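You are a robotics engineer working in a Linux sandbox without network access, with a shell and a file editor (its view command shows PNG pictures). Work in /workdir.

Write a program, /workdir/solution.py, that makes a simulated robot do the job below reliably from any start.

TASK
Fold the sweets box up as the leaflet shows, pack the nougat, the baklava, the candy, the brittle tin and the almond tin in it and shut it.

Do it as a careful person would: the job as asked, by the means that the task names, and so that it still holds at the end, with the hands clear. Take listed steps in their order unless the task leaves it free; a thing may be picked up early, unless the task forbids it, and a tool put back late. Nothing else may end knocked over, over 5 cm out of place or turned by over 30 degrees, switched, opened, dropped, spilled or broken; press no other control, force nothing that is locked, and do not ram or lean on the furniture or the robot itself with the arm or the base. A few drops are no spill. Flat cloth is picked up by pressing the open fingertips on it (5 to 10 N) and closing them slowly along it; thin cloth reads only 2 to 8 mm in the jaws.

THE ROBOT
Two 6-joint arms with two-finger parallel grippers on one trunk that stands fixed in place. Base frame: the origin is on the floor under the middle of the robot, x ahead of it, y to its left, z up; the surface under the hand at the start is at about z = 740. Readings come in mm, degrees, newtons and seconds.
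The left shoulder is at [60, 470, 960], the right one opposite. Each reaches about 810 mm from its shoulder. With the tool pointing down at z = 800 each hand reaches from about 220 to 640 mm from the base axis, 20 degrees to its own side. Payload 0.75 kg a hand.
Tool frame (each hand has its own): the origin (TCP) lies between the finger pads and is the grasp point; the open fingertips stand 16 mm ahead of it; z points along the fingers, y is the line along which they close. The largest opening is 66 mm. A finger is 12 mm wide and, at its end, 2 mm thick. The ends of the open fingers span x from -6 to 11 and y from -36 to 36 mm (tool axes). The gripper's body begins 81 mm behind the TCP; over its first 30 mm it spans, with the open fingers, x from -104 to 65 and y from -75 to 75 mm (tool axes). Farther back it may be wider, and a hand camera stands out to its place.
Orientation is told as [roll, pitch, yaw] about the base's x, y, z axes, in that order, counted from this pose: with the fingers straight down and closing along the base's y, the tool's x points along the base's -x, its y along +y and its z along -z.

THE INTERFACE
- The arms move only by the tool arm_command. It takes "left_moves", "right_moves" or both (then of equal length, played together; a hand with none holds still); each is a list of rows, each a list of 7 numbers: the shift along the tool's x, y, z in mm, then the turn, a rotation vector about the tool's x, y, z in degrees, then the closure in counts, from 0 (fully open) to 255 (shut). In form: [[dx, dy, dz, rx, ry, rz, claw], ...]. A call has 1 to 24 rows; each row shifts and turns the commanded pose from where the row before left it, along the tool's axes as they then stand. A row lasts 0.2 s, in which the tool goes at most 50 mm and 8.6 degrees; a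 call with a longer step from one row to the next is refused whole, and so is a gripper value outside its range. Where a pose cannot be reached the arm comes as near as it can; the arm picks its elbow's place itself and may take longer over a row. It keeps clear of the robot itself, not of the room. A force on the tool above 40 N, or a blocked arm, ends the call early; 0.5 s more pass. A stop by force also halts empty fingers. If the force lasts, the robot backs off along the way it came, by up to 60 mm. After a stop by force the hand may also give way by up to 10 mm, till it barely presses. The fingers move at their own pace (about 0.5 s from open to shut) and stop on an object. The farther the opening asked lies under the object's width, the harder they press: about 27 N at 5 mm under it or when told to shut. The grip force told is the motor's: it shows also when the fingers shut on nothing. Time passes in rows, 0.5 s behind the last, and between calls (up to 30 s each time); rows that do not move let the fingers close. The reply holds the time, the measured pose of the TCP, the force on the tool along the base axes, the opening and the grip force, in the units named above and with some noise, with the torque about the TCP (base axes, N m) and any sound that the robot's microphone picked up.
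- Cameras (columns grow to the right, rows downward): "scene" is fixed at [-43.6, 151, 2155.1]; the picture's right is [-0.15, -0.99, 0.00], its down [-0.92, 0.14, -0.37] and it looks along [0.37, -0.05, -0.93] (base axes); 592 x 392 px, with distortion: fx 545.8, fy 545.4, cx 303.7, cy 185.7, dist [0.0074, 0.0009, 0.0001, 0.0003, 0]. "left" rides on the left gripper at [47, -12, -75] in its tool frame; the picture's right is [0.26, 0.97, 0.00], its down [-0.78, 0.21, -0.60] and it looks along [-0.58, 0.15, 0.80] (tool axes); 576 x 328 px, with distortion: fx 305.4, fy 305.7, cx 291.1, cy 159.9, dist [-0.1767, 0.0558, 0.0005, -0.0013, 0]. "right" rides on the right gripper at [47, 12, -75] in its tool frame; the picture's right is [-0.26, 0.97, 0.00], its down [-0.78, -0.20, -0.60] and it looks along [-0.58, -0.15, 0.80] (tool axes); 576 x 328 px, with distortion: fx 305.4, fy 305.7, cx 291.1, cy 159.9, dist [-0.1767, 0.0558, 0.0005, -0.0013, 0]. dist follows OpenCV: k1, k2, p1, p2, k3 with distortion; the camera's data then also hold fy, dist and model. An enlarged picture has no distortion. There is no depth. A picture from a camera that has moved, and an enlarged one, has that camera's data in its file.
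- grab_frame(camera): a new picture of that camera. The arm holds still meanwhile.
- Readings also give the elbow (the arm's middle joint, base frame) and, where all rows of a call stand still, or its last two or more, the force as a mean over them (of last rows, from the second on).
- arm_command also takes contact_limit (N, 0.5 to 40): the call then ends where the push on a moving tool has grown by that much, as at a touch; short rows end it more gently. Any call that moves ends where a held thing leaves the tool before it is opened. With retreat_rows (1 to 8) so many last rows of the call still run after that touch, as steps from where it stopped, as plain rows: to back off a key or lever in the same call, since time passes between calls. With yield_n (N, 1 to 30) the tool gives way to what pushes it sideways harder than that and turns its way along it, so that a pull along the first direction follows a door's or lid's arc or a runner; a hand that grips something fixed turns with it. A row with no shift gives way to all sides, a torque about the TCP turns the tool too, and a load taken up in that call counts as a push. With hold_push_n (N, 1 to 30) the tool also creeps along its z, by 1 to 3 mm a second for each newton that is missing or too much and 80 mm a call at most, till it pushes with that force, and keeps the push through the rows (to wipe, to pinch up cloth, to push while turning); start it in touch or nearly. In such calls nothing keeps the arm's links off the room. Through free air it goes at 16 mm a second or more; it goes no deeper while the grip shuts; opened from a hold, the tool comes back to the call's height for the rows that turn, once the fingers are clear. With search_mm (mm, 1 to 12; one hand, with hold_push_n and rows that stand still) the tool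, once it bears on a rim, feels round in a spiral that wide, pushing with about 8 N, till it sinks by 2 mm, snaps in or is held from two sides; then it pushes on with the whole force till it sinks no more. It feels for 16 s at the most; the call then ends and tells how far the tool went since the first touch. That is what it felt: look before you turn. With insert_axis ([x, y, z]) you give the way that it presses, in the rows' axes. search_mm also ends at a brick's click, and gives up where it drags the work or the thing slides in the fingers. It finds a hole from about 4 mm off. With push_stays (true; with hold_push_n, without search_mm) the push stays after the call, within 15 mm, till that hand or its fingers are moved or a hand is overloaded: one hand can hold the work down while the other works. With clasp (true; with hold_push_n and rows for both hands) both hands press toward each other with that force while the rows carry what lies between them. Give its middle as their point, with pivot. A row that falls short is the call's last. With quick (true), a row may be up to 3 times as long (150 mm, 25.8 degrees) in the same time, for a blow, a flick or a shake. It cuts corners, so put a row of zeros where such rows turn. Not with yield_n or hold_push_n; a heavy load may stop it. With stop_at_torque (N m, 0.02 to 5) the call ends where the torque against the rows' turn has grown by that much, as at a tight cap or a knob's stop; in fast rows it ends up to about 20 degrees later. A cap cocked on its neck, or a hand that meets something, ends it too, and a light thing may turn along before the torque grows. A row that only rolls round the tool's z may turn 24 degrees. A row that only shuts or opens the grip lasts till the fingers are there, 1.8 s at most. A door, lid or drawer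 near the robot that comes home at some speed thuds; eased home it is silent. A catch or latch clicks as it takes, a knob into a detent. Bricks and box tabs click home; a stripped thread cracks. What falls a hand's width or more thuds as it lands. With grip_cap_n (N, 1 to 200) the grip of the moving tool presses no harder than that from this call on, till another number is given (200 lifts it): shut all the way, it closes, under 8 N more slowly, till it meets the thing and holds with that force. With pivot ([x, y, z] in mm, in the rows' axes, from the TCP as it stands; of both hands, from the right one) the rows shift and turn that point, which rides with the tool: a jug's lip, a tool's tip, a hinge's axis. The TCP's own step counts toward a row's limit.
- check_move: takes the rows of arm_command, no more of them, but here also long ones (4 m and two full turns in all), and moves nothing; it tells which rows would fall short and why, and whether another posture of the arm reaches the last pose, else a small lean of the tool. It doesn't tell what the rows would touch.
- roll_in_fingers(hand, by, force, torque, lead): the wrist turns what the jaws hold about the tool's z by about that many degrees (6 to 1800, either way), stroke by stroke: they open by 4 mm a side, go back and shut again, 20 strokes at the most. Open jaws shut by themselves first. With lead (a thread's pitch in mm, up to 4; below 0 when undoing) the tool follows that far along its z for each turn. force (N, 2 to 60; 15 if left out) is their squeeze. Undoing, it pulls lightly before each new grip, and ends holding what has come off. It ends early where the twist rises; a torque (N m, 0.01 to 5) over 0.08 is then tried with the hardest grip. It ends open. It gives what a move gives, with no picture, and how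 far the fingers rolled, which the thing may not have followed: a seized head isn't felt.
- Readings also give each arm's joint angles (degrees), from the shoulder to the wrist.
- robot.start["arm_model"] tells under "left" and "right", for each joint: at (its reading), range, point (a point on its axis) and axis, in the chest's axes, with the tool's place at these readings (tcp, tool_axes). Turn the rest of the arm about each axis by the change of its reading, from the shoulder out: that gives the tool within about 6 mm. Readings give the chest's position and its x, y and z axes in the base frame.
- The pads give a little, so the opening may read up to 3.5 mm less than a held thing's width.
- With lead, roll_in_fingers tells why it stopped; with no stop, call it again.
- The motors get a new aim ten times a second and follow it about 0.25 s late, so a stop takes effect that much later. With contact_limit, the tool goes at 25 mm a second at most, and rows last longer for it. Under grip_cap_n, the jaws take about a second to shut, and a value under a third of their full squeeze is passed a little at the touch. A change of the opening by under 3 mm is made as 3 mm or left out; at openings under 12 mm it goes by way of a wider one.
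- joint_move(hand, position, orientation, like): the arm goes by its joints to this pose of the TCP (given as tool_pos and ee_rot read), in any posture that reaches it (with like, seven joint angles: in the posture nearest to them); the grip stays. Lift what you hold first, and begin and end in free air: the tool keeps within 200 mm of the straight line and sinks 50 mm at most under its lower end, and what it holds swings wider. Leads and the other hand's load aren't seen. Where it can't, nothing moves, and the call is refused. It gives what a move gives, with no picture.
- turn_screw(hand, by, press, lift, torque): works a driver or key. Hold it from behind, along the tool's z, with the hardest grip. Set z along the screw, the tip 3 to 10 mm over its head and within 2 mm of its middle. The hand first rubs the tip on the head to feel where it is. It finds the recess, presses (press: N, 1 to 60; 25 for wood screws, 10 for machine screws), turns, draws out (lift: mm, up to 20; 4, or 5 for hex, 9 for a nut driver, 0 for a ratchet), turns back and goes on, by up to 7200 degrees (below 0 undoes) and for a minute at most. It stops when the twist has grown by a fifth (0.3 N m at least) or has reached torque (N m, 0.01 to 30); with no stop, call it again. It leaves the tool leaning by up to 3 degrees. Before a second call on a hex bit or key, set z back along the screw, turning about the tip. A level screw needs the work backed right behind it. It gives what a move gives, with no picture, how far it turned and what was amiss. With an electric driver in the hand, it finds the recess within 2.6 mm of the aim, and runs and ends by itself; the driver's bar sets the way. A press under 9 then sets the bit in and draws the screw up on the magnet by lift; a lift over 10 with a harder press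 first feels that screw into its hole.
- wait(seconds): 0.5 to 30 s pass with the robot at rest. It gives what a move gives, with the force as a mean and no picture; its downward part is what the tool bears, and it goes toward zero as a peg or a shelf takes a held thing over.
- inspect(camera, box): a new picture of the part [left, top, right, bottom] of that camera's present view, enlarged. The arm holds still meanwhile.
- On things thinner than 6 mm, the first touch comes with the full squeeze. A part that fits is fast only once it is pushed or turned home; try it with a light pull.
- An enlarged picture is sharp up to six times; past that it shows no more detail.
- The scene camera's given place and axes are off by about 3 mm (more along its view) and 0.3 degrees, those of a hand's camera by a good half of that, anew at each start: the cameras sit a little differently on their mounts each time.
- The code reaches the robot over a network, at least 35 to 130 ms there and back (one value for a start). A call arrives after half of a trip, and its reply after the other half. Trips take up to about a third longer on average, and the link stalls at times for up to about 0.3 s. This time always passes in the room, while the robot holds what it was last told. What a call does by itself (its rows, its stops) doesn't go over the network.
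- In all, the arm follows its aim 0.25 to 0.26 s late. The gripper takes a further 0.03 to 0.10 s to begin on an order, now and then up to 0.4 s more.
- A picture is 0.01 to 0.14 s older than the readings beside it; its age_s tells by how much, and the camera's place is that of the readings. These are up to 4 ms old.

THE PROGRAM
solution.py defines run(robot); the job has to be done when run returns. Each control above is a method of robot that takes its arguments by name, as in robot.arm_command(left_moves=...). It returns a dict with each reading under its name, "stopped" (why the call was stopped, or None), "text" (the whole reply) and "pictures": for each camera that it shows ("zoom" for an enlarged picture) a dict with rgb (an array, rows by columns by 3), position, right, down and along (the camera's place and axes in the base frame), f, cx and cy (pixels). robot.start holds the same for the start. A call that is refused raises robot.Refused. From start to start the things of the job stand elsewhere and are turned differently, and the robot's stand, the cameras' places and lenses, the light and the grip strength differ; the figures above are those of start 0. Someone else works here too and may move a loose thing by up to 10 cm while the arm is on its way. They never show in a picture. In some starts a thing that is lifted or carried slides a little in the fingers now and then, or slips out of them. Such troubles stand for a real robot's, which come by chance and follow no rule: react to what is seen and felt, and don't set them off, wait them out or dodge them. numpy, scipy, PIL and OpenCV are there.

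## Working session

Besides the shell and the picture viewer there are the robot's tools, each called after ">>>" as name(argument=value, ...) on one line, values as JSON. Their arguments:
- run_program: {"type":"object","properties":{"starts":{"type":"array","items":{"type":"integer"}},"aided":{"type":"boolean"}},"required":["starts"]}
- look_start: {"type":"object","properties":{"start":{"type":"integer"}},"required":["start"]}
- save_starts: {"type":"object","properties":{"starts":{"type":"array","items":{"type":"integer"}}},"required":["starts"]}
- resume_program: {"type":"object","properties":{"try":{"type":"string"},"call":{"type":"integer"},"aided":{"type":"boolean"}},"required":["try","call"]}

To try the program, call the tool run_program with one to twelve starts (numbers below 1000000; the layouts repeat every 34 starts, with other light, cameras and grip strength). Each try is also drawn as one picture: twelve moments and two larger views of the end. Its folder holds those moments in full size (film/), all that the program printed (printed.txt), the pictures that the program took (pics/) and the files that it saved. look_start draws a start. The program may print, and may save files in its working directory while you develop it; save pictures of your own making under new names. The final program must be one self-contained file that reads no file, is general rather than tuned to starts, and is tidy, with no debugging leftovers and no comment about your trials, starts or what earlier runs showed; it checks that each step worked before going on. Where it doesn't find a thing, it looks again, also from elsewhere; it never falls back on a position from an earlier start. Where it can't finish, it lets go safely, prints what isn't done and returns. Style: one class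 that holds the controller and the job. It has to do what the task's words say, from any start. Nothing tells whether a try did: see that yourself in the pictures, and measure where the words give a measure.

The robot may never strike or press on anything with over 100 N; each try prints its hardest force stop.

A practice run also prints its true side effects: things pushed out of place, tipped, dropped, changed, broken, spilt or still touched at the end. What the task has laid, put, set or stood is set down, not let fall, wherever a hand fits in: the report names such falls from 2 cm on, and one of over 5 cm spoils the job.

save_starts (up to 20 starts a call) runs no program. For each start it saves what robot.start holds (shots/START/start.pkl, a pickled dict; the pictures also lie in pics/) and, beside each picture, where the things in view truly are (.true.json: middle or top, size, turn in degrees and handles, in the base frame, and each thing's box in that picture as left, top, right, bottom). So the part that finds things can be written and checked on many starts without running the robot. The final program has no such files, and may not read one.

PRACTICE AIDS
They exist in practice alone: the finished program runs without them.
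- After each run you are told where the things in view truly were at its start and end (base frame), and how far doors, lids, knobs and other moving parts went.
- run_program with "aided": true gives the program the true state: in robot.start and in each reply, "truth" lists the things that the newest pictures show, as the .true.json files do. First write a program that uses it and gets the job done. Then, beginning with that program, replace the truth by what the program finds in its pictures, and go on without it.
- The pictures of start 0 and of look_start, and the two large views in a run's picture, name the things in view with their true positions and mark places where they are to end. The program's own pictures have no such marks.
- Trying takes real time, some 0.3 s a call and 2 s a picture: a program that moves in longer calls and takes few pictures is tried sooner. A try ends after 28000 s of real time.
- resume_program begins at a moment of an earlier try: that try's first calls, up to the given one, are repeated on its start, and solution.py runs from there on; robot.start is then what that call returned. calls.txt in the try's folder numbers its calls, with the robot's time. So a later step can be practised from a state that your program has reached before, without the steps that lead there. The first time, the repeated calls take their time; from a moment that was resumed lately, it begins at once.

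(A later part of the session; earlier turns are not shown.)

```bash
cd /workdir; ls; wc -l dev/*.py; cat mk.sh; cat dev/head.py
```

```text
dev
last.sh
mk.sh
old
pics
runs
shots
solution.py
start0
    30 dev/base.py
   446 dev/ctl.py
    91 dev/dbg.py
    11 dev/e1.py
     5 dev/ed.py
    66 dev/fit1.py
    33 dev/fit2.py
    34 dev/fit3.py
   285 dev/head.py
    15 dev/hm.py
   505 dev/job.py
    68 dev/kin.py
     7 dev/lg.py
   135 dev/main.py
    38 dev/mock.py
    13 dev/mont.py
     6 dev/off.py
    12 dev/piv.py
    18 dev/rect.py
    18 dev/rect2.py
    21 dev/see.py
     9 dev/stops.py
    84 dev/sweets.py
    11 dev/t1.py
    17 dev/top.py
    13 dev/top2.py
    20 dev/tq.py
    32 dev/tq2.py
    22 dev/tq3.py
    10 dev/tr.py
  2075 total
#!/bin/bash
cd /workdir; (for f in head ctl see job sweets main dbg e1; do cat dev/$f.py; done) > solution.py; python3 -c "import ast;ast.parse(open('solution.py').read())"; python3 -m pyflakes solution.py 2>/dev/null | grep -v redefin
"""Fold a mailer box from its flat blank, pack five sweets in it and shut it.

Lengths are in mm, angles in degrees, forces in N.  The box frame has its origin
on the table under the middle of the floor panel, with y toward the lid.
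"""
from collections import namedtuple
from contextlib import suppress
from functools import partial
from itertools import product

import cv2
import numpy as np
from scipy.ndimage import map_coordinates
from scipy.optimize import least_squares
from scipy.spatial.transform import Rotation

HANDS = ("left", "right")
SIDE = {"left": 1, "right": -1}
OTHER = {"left": "right", "right": "left"}
TABLE = 740.0
CARD = 3.0
UP = np.array([0.0, 0.0, 1.0])
GRID = np.arange(0.0, 1500.0, 5.0)

# The arms: links, joint senses and limits, servo stiffness, sag and friction.
SHOULDER = {h: np.array([60.0, 470.0 * SIDE[h], 960.0]) for h in HANDS}
SENSE = {"left": np.array([-1.0, 1, 1, -1, 1, -1]), "right": np.ones(6)}
UPPER_ARM, FOREARM, WRIST = np.array([59.55, 0.0, 300.0]), 300.0, 199.7
FLANGE = np.array([[0.0, 0, 1], [0, 1, 0], [-1, 0, 0]])
DOWN = np.diag([-1.0, 1.0, -1.0])
JOINT_LOW = np.array([-170.0, -100, 14, -165, 10, -170])
JOINT_HIGH = np.array([170.0, 68, 170, 165, 122, 170])
TRUNK = (182.0, 837.0)
SERVO = np.radians([80.0, 250, 210, 55, 110, 35])
SAG = np.array([0.0, 0.21, 0.07, 1.5, 1.5, 4.0])
PLAY = np.array([0.28, 0.70, 0.52, 0.05, 0.10, 0.30])
TIP = np.array([3.0, 0.0, 16.0])
OPEN = 66.0
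BITE = 13.0

# A hand as balls (x, y, distance behind the fingertips, radius); a finger's y counts from its inner face.
FINGER = np.array([(k * x, y, h, r) for x, y, h, r in (
    (2.5, 1.7, 3, 2.3), (4.5, 3.3, 10, 3), (6.5, 5.6, 20, 4), (8.5, 8.4, 32, 5.5), (11.5, 11.6, 46, 7.3),
    (14.5, 15.3, 62, 9.5), (13, 16.5, 78, 12)) for k in (1, -1)])
BODY = np.array([(x, y, 101, 15) for x in (-9, 14) for y in range(-63, 64, 21)] + [
    (50, 12, 95, 16), (30, 12, 100, 12), (-97, 0, 131, 33), (-60, 0, 127, 30), (-9, 0, 131, 32),
    (0, 0, 175, 44), (0, 0, 216, 46)], float)
LOAD = np.array([(x, y, 3, 16) for x in (-12, 12) for y in (-16, 16)], float)

# The blank: for each panel its parent, a point and the axis of its crease, and its outline.
PANELS = {
    "floor": (None, None, None, [(84, -84), (84, 84), (-84, 84), (-84, -84)]),
    "front": ("floor", (0, -84), (-1, 0), [(85, -134), (85, -84), (-85, -84), (-85, -134)]),
    "rim": ("front", (0, -134), (-1, 0), [(81, -141), (81, -134), (-81, -134), (-81, -141)]),
    "inner": ("rim", (0, -141), (-1, 0), [
        (-78.2, -189.8), (-64, -189.8), (-61.8, -193), (-30.8, -193), (-28.3, -189.8), (28.3, -189.8),
        (30.8, -193), (61.8, -193), (64, -189.8), (78.2, -189.8), (80.7, -141), (-80.7, -141)]),
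    "back": ("floor", (0, 84), (1, 0), [(84, 84), (84, 134.3), (-84, 134.3), (-84, 84)]),
    "lid": ("back", (0, 134.3), (1, 0), [(80.3, 134.3), (80.3, 292.5), (-80.3, 292.5), (-80.3, 134.3)]),
    "flap": ("lid", (0, 292.5), (1, 0), [(74.7, 292.5), (63, 334.2), (-63, 334.2), (-74.7, 292.5)]),
}
for _s in (1, -1):
    for _name, _parent, _point, _axis, _outline in (
            ("side", "floor", (84, 0), (0, -_s), [(84, -81.6), (134, -81.6), (134, 81.6), (84, 81.6)]),
            ("front ear", ("side", _s), (0, -81), (-1, 0),
             [(87.5, -141.3), (122, -141.3), (131.8, -121.5), (131.8, -81.6), (87.5, -81.6)]),
            ("back ear", ("side", _s), (0, 81), (1, 0),
             [(87.5, 81.6), (131.8, 81.6), (131.8, 117.5), (122, 138), (87.5, 138)]),
            ("wing", "lid", (79.5, 0), (0, -_s), [
                (80.3, 141), (87.6, 142.3), (96.6, 148.3), (103.5, 156), (113.2, 170.3), (121.3, 187),
                (121.3, 269.5), (80.3, 286)])):
        PANELS[_name, _s] = (_parent, (_point[0] * _s, _point[1]), _axis, [(x * _s, y) for x, y in _outline][::_s])

RIM = (0.0, -80.0, 53.5)

# How front wall, rim and inner wall share the turn as they are rolled over.
ROLL = np.array([(0, 0, 0), (0, 0, 18), (11, 8, 31), (24, 10, 36), (86, 10, 36), (90, 12, 40), (90, 13, 77),
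                 (90, 18, 107), (90, 23, 123), (90, 58, 122), (90, 90, 122)], float)

# The sweets: the hand on their side, their size, and their place in the box, in the order of packing.
Sweet = namedtuple("Sweet", "hand size round slot")
SWEETS = {
    "baklava": Sweet("left", (50, 42, 21), False, (-32, -42)),
    "nougat": Sweet("left", (55, 40, 20), False, (-31, 4)),
    "candy": Sweet("left", (56, 36, 20), False, (-31, 47)),
    "brittle tin": Sweet("right", (50, 50, 20), True, (35, -28)),
    "almond tin": Sweet("right", (50, 50, 20), True, (35, 32)),
}

# One moment of a fold: where the hand is, how it pushes and with which finger, and how the card then stands.
Step = namedtuple("Step", "pose opening force finger folds")


class Failed(Exception):
    """A step of the job could not be done."""


class Stopped(Failed):
    """The robot ended a move early."""


def turn(axis, angle):
    """Rotation about the x, y or z axis (0, 1, 2)."""
    c, s = np.cos(np.radians(angle)), np.sin(np.radians(angle))
    i, j = (axis + 1) % 3, (axis + 2) % 3
    R = np.eye(3)
    R[i, i], R[i, j], R[j, i], R[j, j] = c, -s, s, c
    return R


def spin(vector):
    return cv2.Rodrigues(np.radians(np.asarray(vector, float)))[0]


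def spin_of(R):
    return Rotation.from_matrix(R).as_rotvec(degrees=True)


def frame(R=None, p=(0, 0, 0)):
    M = np.eye(4)
    M[:3, :3], M[:3, 3] = np.eye(3) if R is None else R, p
    return M


def inverse(M):
    return frame(M[:3, :3].T, -M[:3, :3].T @ M[:3, 3])


def carry(M, points):
    return np.asarray(points, float) @ M[:3, :3].T + M[:3, 3]


def blend(A, B, t):
    R = A[:3, :3] @ spin(t * spin_of(A[:3, :3].T @ B[:3, :3]))
    return frame(R, A[:3, 3] + t * (B[:3, 3] - A[:3, 3]))


def unit(v):
    return np.asarray(v, float) / np.linalg.norm(v)


def wrap(angle):
    return (angle + 180) % 360 - 180


def lean(heading, tilt, roll=0.0):
    """Fingers leaning by tilt from straight down toward heading, rolled about themselves."""
    return turn(2, heading) @ turn(1, -tilt) @ DOWN @ turn(2, roll)


def axes(z, y):
    """Orientation whose fingers point along z and close as nearly along y as they can."""
    z = unit(z)
    y = unit(y - z * np.dot(y, z))
    return np.c_[np.cross(y, z), y, z]


def sin(angle):
    return np.sin(np.radians(angle))


def cos(angle):
    return np.cos(np.radians(angle))


def title(panel):
    return panel if isinstance(panel, str) else f"{'right' if panel[1] > 0 else 'left'} {panel[0]}"


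def on_table(place, height=0.0):
    return frame(turn(2, place[2]), (place[0], place[1], TABLE + height))


def arm_chain(hand, q):
    """Pose of the TCP, and each joint's axis and a point on it."""
    q = q * SENSE[hand]
    R1 = turn(2, q[0])
    R2 = R1 @ turn(1, q[1])
    R3 = R2 @ turn(1, q[2] - 90)
    R5 = R3 @ turn(0, q[3]) @ turn(1, q[4])
    elbow = SHOULDER[hand] + R2 @ UPPER_ARM
    wrist = elbow + FOREARM * R3[:, 0]
    axes = np.array([UP, R1[:, 1], R1[:, 1], R3[:, 0], R5[:, 1], R5[:, 0]]) * SENSE[hand][:, None]
    points = np.array([SHOULDER[hand], SHOULDER[hand], elbow, wrist, wrist, wrist])
    return frame(R5 @ turn(0, q[5]) @ FLANGE, wrist + WRIST * R5[:, 0]), axes, points


def arm_angles(hand, M):
    """Joint angles that put the TCP at M; out of reach, the elbow comes out straight."""
    R = M[:3, :3] @ FLANGE.T
    w = M[:3, 3] - WRIST * R[:, 0] - SHOULDER[hand]
    upper, d = np.linalg.norm(UPPER_ARM), np.linalg.norm(w)
    crook = np.arctan2(UPPER_ARM[0], UPPER_ARM[2])
    at_shoulder = np.arccos(np.clip((upper ** 2 + d ** 2 - FOREARM ** 2) / (2 * upper * d), -1, 1))
    at_elbow = np.arccos(np.clip((upper ** 2 + FOREARM ** 2 - d ** 2) / (2 * upper * FOREARM), -1, 1))
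    q = np.degrees([np.arctan2(w[1], w[0]), np.arccos(w[2] / d) - at_shoulder - crook, np.pi - at_elbow + crook])
    W = (turn(2, q[0]) @ turn(1, q[1] + q[2] - 90)).T @ R
    wrist = [np.arctan2(W[1, 0], -W[2, 0]), np.arccos(np.clip(W[0, 0], -1, 1)), np.arctan2(W[0, 1], W[0, 2])]
    return np.r_[q, np.degrees(wrist)] * SENSE[hand]


def joint_loads(hand, q, force):
    """Torques (N m) at the joints from the arm's weight, and from a force (x, y, z[, aside]) at the fingertips."""
    M, axes, points = arm_chain(hand, q)
    shoulder, elbow, wrist = points[1:4]
    masses = ((0.8, 0.6 * elbow + 0.4 * shoulder, 2), (0.32, 0.65 * elbow + 0.35 * wrist, 3),
              (0.41, 0.15 * elbow + 0.85 * wrist, 4), (0.12, wrist + 45 * M[:3, 2], 5),
              (0.45, carry(M, (-8, 0, -95)), 6))
    weight = np.zeros(6)
    for mass, at, joints in masses:
        weight[:joints] += (np.cross(at - points, -9.81e-3 * mass * UP) * axes).sum(1)[:joints]
    at = carry(M, TIP + (0, sum(force[3:]), 0))
    return weight, (np.cross(at - points, force[:3]) * axes).sum(1) / 1000


def hand_balls(hand, M, opening, load=None):
    """Balls (centre, radius, distance behind the fingertips) that cover a hand at M, its load and its forearm."""
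    finger = FINGER + (0, opening / 2, 0, 0)
    balls = np.r_[finger, finger * (1, -1, 1, 1), BODY * (1, -SIDE[hand], 1, 1), LOAD[:4 if load else 0]]
    elbow, wrist = arm_chain(hand, arm_angles(hand, M @ frame(p=-TIP)))[2][2:4]
    arm = np.c_[np.linspace(wrist, elbow, 7)[1:], np.full((6, 2), (36, 300))]
    return np.r_[np.c_[carry(M, balls[:, :3] * (1, 1, -1)), balls[:, 3], balls[:, 2]], arm]


def room_between(a, b):
    """Least gap between two sets of balls; near the fingertips a gap counts for more."""
    gap = np.linalg.norm(a[:, None, :3] - b[:, :3], axis=2) - a[:, 3:4] - b[:, 3]
    return (gap * np.maximum(1, 70 / (np.maximum(a[:, 4:], b[:, 4]) + 20))).min()


def trunk_gap(balls):
    return (np.linalg.norm(np.maximum(balls[:, (0, 2)] - TRUNK, 0), axis=1) - balls[:, 3]).min(keepdims=True)


def panel_frames(folds):
    """For each panel, the map from the flat blank to the box frame."""
    frames = {}
    for name, (parent, point, axis, _) in PANELS.items():
        if parent is None:
            frames[name] = np.eye(4)
        else:
            R, p = spin(np.r_[axis, 0] * folds.get(name, 0.0)), np.r_[point, CARD / 2]
            frames[name] = frames[parent] @ frame(R, p - R @ p)
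    return frames


def cut_edges(spacing):
    """Points along the blank's outer cut edges, as (panel, point, outward normal)."""
    shapes = [np.float32(panel[3]) for panel in PANELS.values()]
    found = []
    for name, shape in zip(PANELS, shapes):
        for a, b in zip(shape, np.roll(shape, -1, 0)):
            length = np.linalg.norm(b - a)
            along, count = (b - a) / length, max(1, int(length / spacing))
            normal = np.array([along[1], -along[0]], float)
            for s in 2 + (np.arange(count) + 0.5) / count * (length - 4) if length > 8 else ():
                p = a + along * s
                if all(cv2.pointPolygonTest(other, tuple(p + 6 * normal), True) < -2 for other in shapes):
                    found.append((name, np.r_[p, CARD], np.r_[normal, 0]))
    return found


def project(picture, camera, points):
    """Pixels of points seen from the camera pose, and whether they fall inside the picture."""
    X = (np.asarray(points, float) - camera[:3, 3]) @ camera[:3, :3]
    depth = np.maximum(X[..., 2], 1e-3)
    x, y = X[..., 0] / depth, X[..., 1] / depth
    r2 = np.minimum(x * x + y * y, 4)
    k1, k2, p1, p2, k3 = picture.get("dist", np.zeros(5))
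    gain = 1 + r2 * (k1 + r2 * (k2 + r2 * k3))
    u = (x * gain + 2 * p1 * x * y + p2 * (r2 + 2 * x * x)) * picture["f"] + picture["cx"]
    v = (y * gain + 2 * p2 * x * y + p1 * (r2 + 2 * y * y)) * picture.get("fy", picture["f"]) + picture["cy"]
    rows, columns = picture["rgb"].shape[:2]
    return np.stack([u, v], -1), (X[..., 2] > 20) & (u > 2) & (u < columns - 3) & (v > 2) & (v < rows - 3)


def sample(image, pixels):
    return map_coordinates(image, [pixels[..., 1], pixels[..., 0]], order=1, mode="nearest")


def given_camera(picture):
    U, _, V = np.linalg.svd(np.c_[picture["right"], picture["down"], picture["along"]])
    return frame(U @ V, picture["position"])
```

```bash
cd /workdir; cat dev/ctl.py dev/see.py
```

```text
class BoxFolder:
    """The controller of both arms and the job that it does."""

    def __init__(self, robot):
        self.robot = robot
        self.reply = robot.start
        self.command = {h: self.read_pose(h) for h in HANDS}
        self.claw = {h: 0 for h in HANDS}
        self.mount = {h: inverse(self.read_pose(h)) @ given_camera(robot.start["pictures"][h]) for h in HANDS}
        self.lenses = robot.start["pictures"]
        self.errors = {"left": np.zeros(18), "right": np.zeros(18), "scene": np.zeros(6)}
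        self.bias = {h: np.zeros(6) for h in HANDS}
        self.goal = {h: self.pose(h) for h in HANDS}
        self.push = {h: np.zeros(3) for h in HANDS}
        self.adrift, self.heard = True, ""
        self.place = np.zeros(3)
        self.folds = {name: 0.0 for name in PANELS}
        self.sweets = {}
        self.near_edge, self.far_edge = 320.0, 612.0
        self.edges = cut_edges(5)

    # ------------------------------------------------------------------ the arms

    def call(self, control, **arguments):
        reply = getattr(self.robot, control)(**arguments)
        if "left_tool_pos" in reply:
            self.reply = reply
        self.heard += str(reply.get("heard") or "")
        return reply

    def read_pose(self, hand):
        R = Rotation.from_euler("xyz", self.reply[hand + "_ee_rot"], degrees=True).as_matrix()
        return frame(R @ DOWN, self.reply[hand + "_tool_pos"])

    def motors(self, hand):
        return arm_angles(hand, self.read_pose(hand))

    def stand(self, hand, errors):
        """How the arm's foot truly stands against its drawing."""
        R = spin(errors[9:12])
        return frame(R, SHOULDER[hand] - R @ SHOULDER[hand] + errors[6:9])

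    def tcp_at(self, hand, q, errors):
        return self.stand(hand, errors) @ arm_chain(hand, q + errors[:6])[0]

    def pose(self, hand):
        """True pose of the point between the fingertips."""
        return self.tcp_at(hand, self.motors(hand), self.errors[hand]) @ frame(p=TIP)

    def solve(self, hand, M):
        """Motor angles that truly put the point between the fingertips at M."""
        errors = self.errors[hand]
        return arm_angles(hand, inverse(self.stand(hand, errors)) @ M @ frame(p=-TIP)) - errors[:6]

    def margin(self, hand, M):
        """Degrees that the nearest joint has left to its limit at M."""
        q = self.solve(hand, M)
        return min((q - JOINT_LOW).min(), (JOINT_HIGH - q).min())

    def aim_for(self, hand, q, sense, force):
        """Commanded pose under which the soft joints come to q while the fingertips push with force."""
        weight, load = joint_loads(hand, q, force)
        return arm_chain(hand, q - SAG * weight + PLAY * sense + load / SERVO + self.bias[hand])[0]

    def rows_along(self, hand, path):
        """Rows for a path of (true pose, opening, force), with sag and friction made up for."""
        command, rows = self.command[hand], []
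        q_before = self.solve(hand, self.goal[hand]) if np.any(path[0][2]) else self.motors(hand)
        sense = np.zeros(6)
        for M, opening, force in path:
            q = self.solve(hand, M)
            step = q - q_before
            if (q < JOINT_LOW - 4).any() or (q > JOINT_HIGH + 2).any() or abs(step).max() > 90:
                raise Failed(f"the {hand} hand cannot reach where it has to go")
            sense = np.where(abs(step) > 1e-6, np.clip(step / 0.05, -1, 1), sense)
            target = self.aim_for(hand, q, sense, force)
            D = inverse(command) @ target
            shift, rotation = D[:3, 3], spin_of(D[:3, :3])
            part = min(1.0, 49.5 / (np.linalg.norm(shift) + 1e-9), 8.55 / (np.linalg.norm(rotation) + 1e-9))
            rows.append([*(part * shift).tolist(), *(part * rotation).tolist(), round(255 * (1 - opening / OPEN))])
            command, q_before = command @ frame(spin(part * rotation), part * shift), q
        return rows

    def follow(self, grip=None, **paths):
        """Play the hands' paths together."""
        length = max(map(len, paths.values()))
        rows = {h: self.rows_along(h, path + path[-1:] * (length - len(path))) for h, path in paths.items()}
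        for first in range(0, length, 24):
            part = {h: rows[h][first:first + 24] for h in rows}
            reply = self.call("arm_command", **{h + "_moves": part[h] for h in part},
                              **({"grip_cap_n": grip} if grip else {}))
            self.claw.update({h: part[h][-1][6] for h in part})
            if reply["stopped"] or "out of reach" in reply["text"]:
                self.adrift = True
                for h in HANDS if "now the measured one" in reply["text"] else part:
                    self.command[h] = self.aim_for(h, self.motors(h), np.zeros(6), (0, 0, 0))
                    self.goal[h], self.push[h] = self.pose(h), np.zeros(3)
                raise Stopped(reply["stopped"] or "a pose is out of reach")
            for h in part:
                for row in part[h]:
                    self.command[h] = self.command[h] @ frame(spin(row[3:6]), row[:3])
        for h, path in paths.items():
            self.goal[h], self.push[h] = path[-1][0], np.array(path[-1][2], float)

    def width(self, hand):
        return self.reply[hand + "_gripper_width"]

    def opening(self, hand):
        return OPEN * (1 - self.claw[hand] / 255)

    def line(self, hand, poses, step=20.0, opening=None, force=(0, 0, 0), start=None):
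        """A path through the poses in straight pieces, in rows of at most step mm."""
        path, A = [], self.goal[hand] if start is None else start
        opening = self.opening(hand) if opening is None else opening
        for B in poses:
            D = inverse(A) @ B
            count = int(max(np.linalg.norm(D[:3, 3]) / step, np.linalg.norm(spin_of(D[:3, :3])) / min(7, step))) + 1
            path += [(blend(A, B, (i + 1) / count), opening, force) for i in range(count)]
            A = B
        return path

    def move(self, hand, *poses, rest=0, grip=None, **how):
        path = self.line(hand, poses or [self.goal[hand]], **how)
        self.follow(grip, **{hand: path + path[-1:] * rest})

    def settle(self, hand, within=1.0, tries=3):
        """Work off what friction has left of the error, in free air."""
        for _ in range(tries):
            if np.linalg.norm(self.pose(hand)[:3, 3] - self.goal[hand][:3, 3]) < within:
                return
            miss = self.solve(hand, self.goal[hand]) - self.motors(hand)
            self.follow(**{hand: [(self.goal[hand], self.opening(hand), (0, 0, 0))]})
            left = self.solve(hand, self.goal[hand]) - self.motors(hand)
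            self.bias[hand] += np.clip(0.7 * left, -0.3, 0.3) * (abs(miss) > 0.03)

    def swing(self, hand, M, opening, height, start=None):
        """A path to M by the joints, with the fingertips at a height over the table except at its two ends."""
        A, path, floor = self.goal[hand] if start is None else start, [], TABLE + height
        ends = [frame(p=UP * max(0, floor - X[2, 3])) @ X for X in (A, M)]
        q0, q1 = (self.solve(hand, X) for X in ends)
        poses = []
        for t in np.linspace(0, 1, 61):
            X = self.tcp_at(hand, q0 + t * (q1 - q0), self.errors[hand]) @ frame(p=TIP)
            poses.append(frame(p=UP * max(0, floor - X[2, 3])) @ X)
        poses = [A] + poses + [M]
        steps = [inverse(X) @ Y for X, Y in zip(poses, poses[1:])]
        cost = np.r_[0, np.cumsum([1e-6 + max(np.linalg.norm(D[:3, 3]) / 36, np.linalg.norm(spin_of(D[:3, :3])) / 7.5)
                                   for D in steps])]
        for s in np.linspace(0, cost[-1], int(cost[-1]) + 2)[1:]:
            i = min(np.searchsorted(cost, s) - 1, len(steps) - 1)
            X = blend(poses[i], poses[i + 1], (s - cost[i]) / (cost[i + 1] - cost[i]))
            path.append((X, opening, (0, 0, 0)))
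        return path

    def ways(self, hand, M, opening, lowest):
        """Paths to M: straight swings at rising heights, then detours by an upright pose nearer the trunk."""
        for height in range(lowest, 320, 45):
            yield self.swing(hand, M, opening, height)
        q0, q1 = self.solve(hand, self.goal[hand]), self.solve(hand, M)
        for height, x, t in product((240, 170, 290), (420, 340), (1, 0.5, 0)):
            X = arm_chain(hand, q0 + t * (q1 - q0))[0]
            via = frame(axes(-UP, X[:3, 1]), (x, X[1, 3], TABLE + height))
            yield (self.swing(hand, via, opening, height if t == 1 else lowest)
                   + self.swing(hand, M, opening, height if t == 0 else lowest, via))

    def route(self, hand, M, opening, lowest=90, load=None):
        """The first way to M that clears the box and the other hand, with the room that it leaves."""
        things, other = self.standing(self.folds) + self.lying(load), self.balls(OTHER[hand])
        best, enough = (-np.inf, None), 16
        for path in self.ways(hand, M, opening, lowest):
            if min(self.margin(hand, X) for X, _, _ in path) < -2:
                continue
            balls = [hand_balls(hand, X, max(opening, self.width(hand)), load) for X, _, _ in path[:-1] or path]
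            room = min(min(self.room(b, things), room_between(b, other) - 10) for b in balls)
            if room > best[0] + 2:
                best = (room, path)
            enough -= 0.5
            if best[0] > enough:
                break
        if best[1] is None:
            raise Failed(f"the {hand} hand has no way to where it has to go")
        return best

    def travel(self, hand, M, opening, **how):
        room, path = self.route(hand, M, opening, **how)
        if room < 5: print('tight route', hand, round(room, 1))  #dev
        self.follow(**{hand: path})

    def balls(self, hand):
        return hand_balls(hand, self.pose(hand), self.width(hand))

    def back_off(self, M, distance):
        return frame(p=distance * unit(UP - M[:3, 2])) @ M

    def anchor(self):
        """Make the commanded poses known by small moves to poses given outright."""
        for hand in HANDS:
            M = frame(p=10 * UP) @ self.read_pose(hand)
            angles = Rotation.from_matrix(M[:3, :3] @ DOWN).as_euler("xyz", degrees=True)
            self.call("joint_move", hand=hand, position=M[:3, 3].tolist(), orientation=angles.tolist(),
                      like=self.reply[hand + "_joint angles"])
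            self.command[hand], self.goal[hand] = M, self.pose(hand)
        self.adrift = False

    def lookout(self, hand):
        """Where a hand waits, with its camera on the box."""
        target = np.maximum(carry(self.box(), (0, 45, 0)), (385, -np.inf, 0))
        return self.viewpoint(hand, target, 440, lean(-70 * SIDE[hand], 6))

    def step_aside(self):
        """Take both hands out to their sides."""
        self.follow(**{h: self.swing(h, frame(lean(-45 * SIDE[h], 0), (320, 370 * SIDE[h], 960)), OPEN, 0)
                       for h in HANDS})

    def withdraw(self):
        """Let go of whatever the hands touch and draw them back."""
        for hand in sorted(HANDS, key=lambda h: np.linalg.norm(self.push[h])):
            for _ in range(3):
                M = self.pose(hand)
                if M[2, 3] > TABLE + 150 and not self.push[hand].any():
                    break
                try:
                    self.goal[hand], self.push[hand] = M, np.zeros(3)
                    self.move(hand, opening=min(OPEN, self.width(hand) + 8), grip=200, rest=1)
                    self.move(hand, M @ frame(p=(0, 0, -30)), self.back_off(M, 75), step=12)
                    break
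                except Failed:
                    continue

    def stand_by(self):
        """Bring both hands to their lookouts."""
        routes = {h: self.route(h, self.lookout(h), OPEN)[0] for h in HANDS}
        for hand in sorted(HANDS, key=lambda h: -routes[h]):
            if np.linalg.norm((inverse(self.lookout(hand)) @ self.goal[hand] - np.eye(4)) * (90, 90, 90, 1)) > 25:
                self.travel(hand, self.back_off(self.lookout(hand), 10), self.opening(hand))
                self.move(hand, self.lookout(hand), opening=OPEN, grip=200, rest=1)
        if self.adrift:
            self.anchor()

    # ------------------------------------------------------------------ the cameras

    def view_of(self, name, picture):
        """A picture with the motor angles under which it was taken."""
        view = dict(picture, name=name, rgb=np.asarray(picture["rgb"]), given=given_camera(picture))
        if name in HANDS:
            view["q"] = arm_angles(name, view["given"] @ inverse(self.mount[name]))
        colour = cv2.GaussianBlur(view["rgb"].astype(np.float32), (0, 0), 0.7)
        view["red"], view["blue"] = colour[..., 0], colour[..., 2]
        return view

    def look(self, name, box=None):
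        if box is None:
            return self.view_of(name, self.call("grab_frame", camera=name)["pictures"][name])
        return self.view_of(name, self.call("inspect", camera=name, box=box)["pictures"]["zoom"])

    def camera(self, view, errors=None):
        """True pose of the camera of a view."""
        name = view["name"]
        errors = self.errors[name] if errors is None else errors
        seat = view["given"] if name == "scene" else self.tcp_at(name, view["q"], errors) @ self.mount[name]
        return seat @ frame(spin(errors[-3:]), errors[-6:-3])

    def box(self):
        return on_table(self.place)

    @staticmethod
    def card_and_table(view):
        """How much each pixel looks like pale card, and like the brown table."""
        ratio = view["blue"] / (view["red"] + 1)
        return (np.clip((ratio - 0.58) * 8, 0, 1) * np.clip((view["red"] - 60) / 40, 0, 1),
                np.clip((0.68 - ratio) * 8, 0, 1) * np.clip((view["red"] - 30) / 25, 0, 1))

    def flat_edges(self):
        B = self.box()
        return carry(B, [e[1] for e in self.edges]), np.array([e[2] for e in self.edges]) @ B[:3, :3].T

    def find_rim(self, view, camera, points, normals, reach):
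        """Where card meets table near the projected points: which were found, their pixels and normals."""
        pixels, seen = project(view, camera, points)
        tangent = project(view, camera, points + np.cross(normals, UP))[0] - pixels
        across = tangent[:, ::-1] * [-1, 1] / (np.linalg.norm(tangent, axis=1, keepdims=True) + 1e-9)
        across *= np.sign((across * (project(view, camera, points + normals)[0] - pixels)).sum(1))[:, None]
        offsets = np.arange(-reach - 3, reach + 3.1, 0.5)
        line = pixels[:, None] + offsets[:, None] * across[:, None]
        blue, red = sample(view["blue"], line), sample(view["red"], line)
        drop = blue[:, 4:-8] - blue[:, 8:-4]
        likely = (red[:, 12:] > 35) & (blue[:, 12:] < 0.72 * red[:, 12:]) & (blue[:, :-12] > 0.66 * red[:, :-12])
        i, k = np.arange(len(points)), (drop * likely)[:, 1:-1].argmax(1) + 1
        a, b, c = drop[i, k - 1], drop[i, k], drop[i, k + 1]
        offset = offsets[6:-6][k] + 0.5 * np.clip(0.5 * (a - c) / np.minimum(a - 2 * b + c, -1e-3), -1, 1)
        found = seen & likely[i, k] & (b > 0.15 * blue[i, k])
        return found, (pixels + offset[:, None] * across)[found], across[found]

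    def match_blank(self, view, spread):
        """Pixels of the flat blank's rim in a view whose camera may be turned by up to spread degrees."""
        points, normals = self.flat_edges()
        camera = self.camera(view)
        card, table = (cv2.GaussianBlur(m, (0, 0), 2) for m in self.card_and_table(view))
        pivot, grid = camera @ frame(p=(0, 0, 60)), np.linspace(-spread, spread, 2 * int(spread) + 1)

        def score(C):
            (inner, seen), (outer, _) = project(view, C, points - 4 * normals), project(view, C, points + 4 * normals)
            return (sample(card, inner) * sample(table, outer) * seen).sum()

        camera = max((pivot @ frame(spin((a, b, c))) @ inverse(pivot) @ camera
                      for a in grid for b in grid for c in grid[::2]), key=score)
        for reach in (12, 8, 5, 3, 3):
            found, pixels, across = self.find_rim(view, camera, points, normals, reach)
            if found.sum() < 25:
                return None

            def misfit(x):
                at = project(view, camera @ frame(spin(x[3:]), x[:3]), points[found])[0]
                return np.r_[((at - pixels) * across).sum(1), x[:3] / 30, x[3:] / 5]

            fit = least_squares(misfit, np.zeros(6), loss="cauchy", f_scale=reach / 6)
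            camera = camera @ frame(spin(fit.x[3:]), fit.x[:3])
        close = abs(fit.fun[:-6]) < 1.2
        if close.sum() < max(25, 0.6 * len(close)):
            return None
        return view, np.flatnonzero(found)[close], pixels[close], across[close]

    def adjust(self, matches):
        """Fit the blank's place and the errors of arms and cameras to all matched views."""
        arm = np.r_[1.0, 0.7, 0.7, 3, 1, 2.5, 3, 3, 3, 0.5, 0.5, 0.2, 1, 1, 2.5, 0.2, 0.2, 0.2]
        scale = np.r_[arm, arm, 3, 3, 5, 0.3, 0.3, 0.3, 300, 300, 300]
        place, rim = self.place.copy(), np.array([e[1] for e in self.edges])

        def unpack(x):
            x = x * scale
            return {"left": x[:18], "right": x[18:36], "scene": x[36:42]}, place + x[42:]

        def misfit(x):
            errors, at = unpack(x)
            parts = [x]
            for view, index, pixels, across in matches:
                seen = project(view, self.camera(view, errors[view["name"]]), carry(on_table(at), rim[index]))[0]
                parts.append(((seen - pixels) * across).sum(1) / 1.5)
            return np.concatenate(parts)

        start = np.r_[self.errors["left"], self.errors["right"], self.errors["scene"], 0, 0, 0] / scale
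        fit = least_squares(misfit, start, x_scale="jac", max_nfev=15)
        self.errors, self.place = unpack(fit.x)
        return 1.5 * np.sqrt(np.mean(fit.fun[len(start):] ** 2))

    def search_blank(self, views):
        """The blank's place from views of the table: the best match of its rim and its face."""
        cell = 4.0
        xs, ys = np.arange(-150, 1000, cell), np.arange(-600, 600, cell)
        ground = np.stack([*np.meshgrid(xs, ys, indexing="ij"), np.full((len(xs), len(ys)), TABLE + CARD)], -1)
        card, table = np.zeros((2,) + ground.shape[:2], np.float32)
        for view in views:
            pixels, seen = project(view, self.camera(view), ground)
            weight = seen * (1.0 if view["name"] == "scene" else 0.35)
            for total, mask in zip((card, table), self.card_and_table(view)):
                total += sample(mask, pixels) * weight
        rim = np.array([e[1][:2] + 8 * e[2][:2] for e in self.edges])
        best, half = (-np.inf, None), 90
        for yaw in range(-180, 180, 3):
            R = turn(2, yaw)[:2, :2]
            face, ring = np.zeros((2, 2 * half + 1, 2 * half + 1), np.float32)
            for panel in PANELS.values():
                cv2.fillPoly(face, [np.int32(np.round(np.array(panel[3]) @ R.T / cell + half))[:, ::-1]], 1.0)
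            for i, j in np.int32(np.round(rim @ R.T / cell + half)):
                cv2.circle(ring, (int(j), int(i)), 2, 1.0, -1)
            ring *= 1 - face
            score = (cv2.matchTemplate(card - 1.5 * table, face / face.sum(), cv2.TM_CCORR)
                     + cv2.matchTemplate(table - 0.5 * card, ring / ring.sum(), cv2.TM_CCORR))
            i, j = np.unravel_index(score.argmax(), score.shape)
            best = max(best, (score[i, j], (xs[i + half], ys[j + half], yaw)))
        return np.array(best[1], float), best[0]

    def viewpoint(self, hand, target, distance, R):
        """Pose of the fingertips with orientation R from which the camera faces target."""
        mount = self.mount[hand]
        at = target - R @ mount[:3, :3] @ unit((0, -0.1, 1)) * distance
        return frame(R, at - R @ (mount[:3, 3] - TIP))

    def survey_poses(self, hand, count=6):
        """Poses that see much of the blank's rim and differ widely in every joint."""
        points, _ = self.flat_edges()
        picture = self.lenses[hand]
        free = cv2.erode(np.uint8(self.finger_mask(hand) == 0), np.ones((9, 9), np.uint8)).astype(np.float32)
        random, options = np.random.default_rng(0), []
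        for _ in range(1500):
            R = lean(-60 * SIDE[hand] + random.uniform(-90, 90), random.uniform(0, 35), random.uniform(-180, 180))
            target = carry(self.box(), (random.uniform(-100, 100), random.uniform(-150, 280), 0))
            M = self.viewpoint(hand, target, random.uniform(220, 340), R)
            x, y, z = M[:3, 3]
            if z < TABLE + 75 or not 290 < x < 500 or y * SIDE[hand] < -60 or self.margin(hand, M) < 12:
                continue
            pixels, seen = project(picture, M @ frame(p=-TIP) @ self.mount[hand], points)
            options.append(((sample(free, pixels) * seen).sum(), self.solve(hand, M), M))
        options = sorted(options, key=lambda o: -o[0])[:max(count, len(options) // 2)]
        chosen, scale = options[:1], np.array([15, 12, 20, 20, 20, 110])
        while len(chosen) < min(count, len(options)):
            chosen.append(max(options, key=lambda o: o[0] * min(np.linalg.norm((o[1] - c[1]) / scale) for c in chosen)))
        return [c[2] for c in sorted(chosen, key=lambda c: -c[1][5])]

    def finger_mask(self, hand):
        """Where the open fingers stand in a hand's picture."""
        return np.uint8(np.asarray(self.lenses[hand]["rgb"]).max(2) < 70)

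    def calibrate(self):
        """Find the blank, then learn from views of it how arms and cameras truly stand."""
        views = [self.view_of(name, picture) for name, picture in self.lenses.items()]
        self.anchor()
        self.step_aside()
        views.append(self.look("scene"))
        self.place, score = self.search_blank(views)
        print("blank", self.place, score)  #dev
        matches = [m for m in [self.match_blank(views[-1], 0)] if m]
        if matches:
            self.adjust(matches)
        for hand in HANDS:
            for M in self.survey_poses(hand):
                path = self.swing(hand, M, OPEN, 75)
                self.follow(**{hand: path + path[-1:] * 2})
                known = sum(m[0]["name"] == hand for m in matches)
                views.append(self.look(hand))
                match = self.match_blank(views[-1], 6 if known < 2 else 2)
                if match:
                    matches.append(match)
                    misfit = self.adjust(matches)
            self.step_aside()
        print("calibrated", [m[0]["name"][0] for m in matches], round(misfit, 2), self.place)  #dev
        self.measure_table(views)

    def measure_table(self, views):
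        """Map the bare table top, and find its near edge and how far it is clear beyond the blank."""
        ground = np.stack([*np.meshgrid(GRID, GRID - 750, indexing="ij"), np.full((len(GRID),) * 2, TABLE)], -1)
        bare = np.zeros(ground.shape[:2], np.uint8)
        for view in views:
            pixels, seen = project(view, self.camera(view), ground)
            bare |= seen & (sample(self.card_and_table(view)[1], pixels) > 0.8)
        for panel in PANELS.values():
            outline = carry(self.box(), np.c_[panel[3], np.zeros(len(panel[3]))])[:, :2] + (0, 750)
            cv2.fillPoly(bare, [np.int32(outline[:, ::-1] / GRID[1] + 0.5)], 2)
        self.bare = cv2.morphologyEx(np.uint8(bare > 0), cv2.MORPH_CLOSE, np.ones((3, 3), np.uint8))
        beside = abs(GRID - 750) < 450
        top = ((bare == 1)[:, beside].sum(1) / (bare != 2)[:, beside].sum(1)) > 0.4
        clear = self.bare[:, abs(GRID - 740) < 200].mean(1) > 0.95
        middle = int(self.place[0] / GRID[1])
        self.near_edge = min(GRID[np.flatnonzero(~top[:middle])[-1] + 1], self.place[0] - 120)
        self.far_edge = max(GRID[middle + np.flatnonzero(~clear[middle:])[0]] - 5, self.place[0] + 140, 610)
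        print("table", self.near_edge, self.far_edge); cv2.imwrite('bare.png', bare[::-1, ::-1] * 120)  #dev

    # ------------------------------------------------------------------ watching the box

    def close_up(self, name, points):
        """An enlarged picture of the part of a camera's view that holds the points."""
        picture = self.lenses[name]
        if name == "scene":
            camera = given_camera(picture)
        else:
            camera = self.pose(name) @ frame(p=-TIP) @ self.mount[name]
        size = np.array(picture["rgb"].shape[1::-1], float)
        pixels = np.clip(project(picture, camera, points)[0], 0, size)
        half = size / 2 * np.clip(((np.ptp(pixels, axis=0) + 24) / size).max(), 1 / 5, 0.98)
        middle = np.clip((pixels.min(0) + pixels.max(0)) / 2, half, size - half)
        view = self.look(name, np.r_[middle - half, middle + half].astype(int).tolist())
        view["hands"] = {h: self.balls(h) for h in HANDS}
        return view

    def corners(self, folds):
        return np.vstack([carry(self.box() @ F, np.c_[PANELS[name][3], np.zeros(len(PANELS[name][3]))])
                          for name, F in panel_frames(folds).items()])
```

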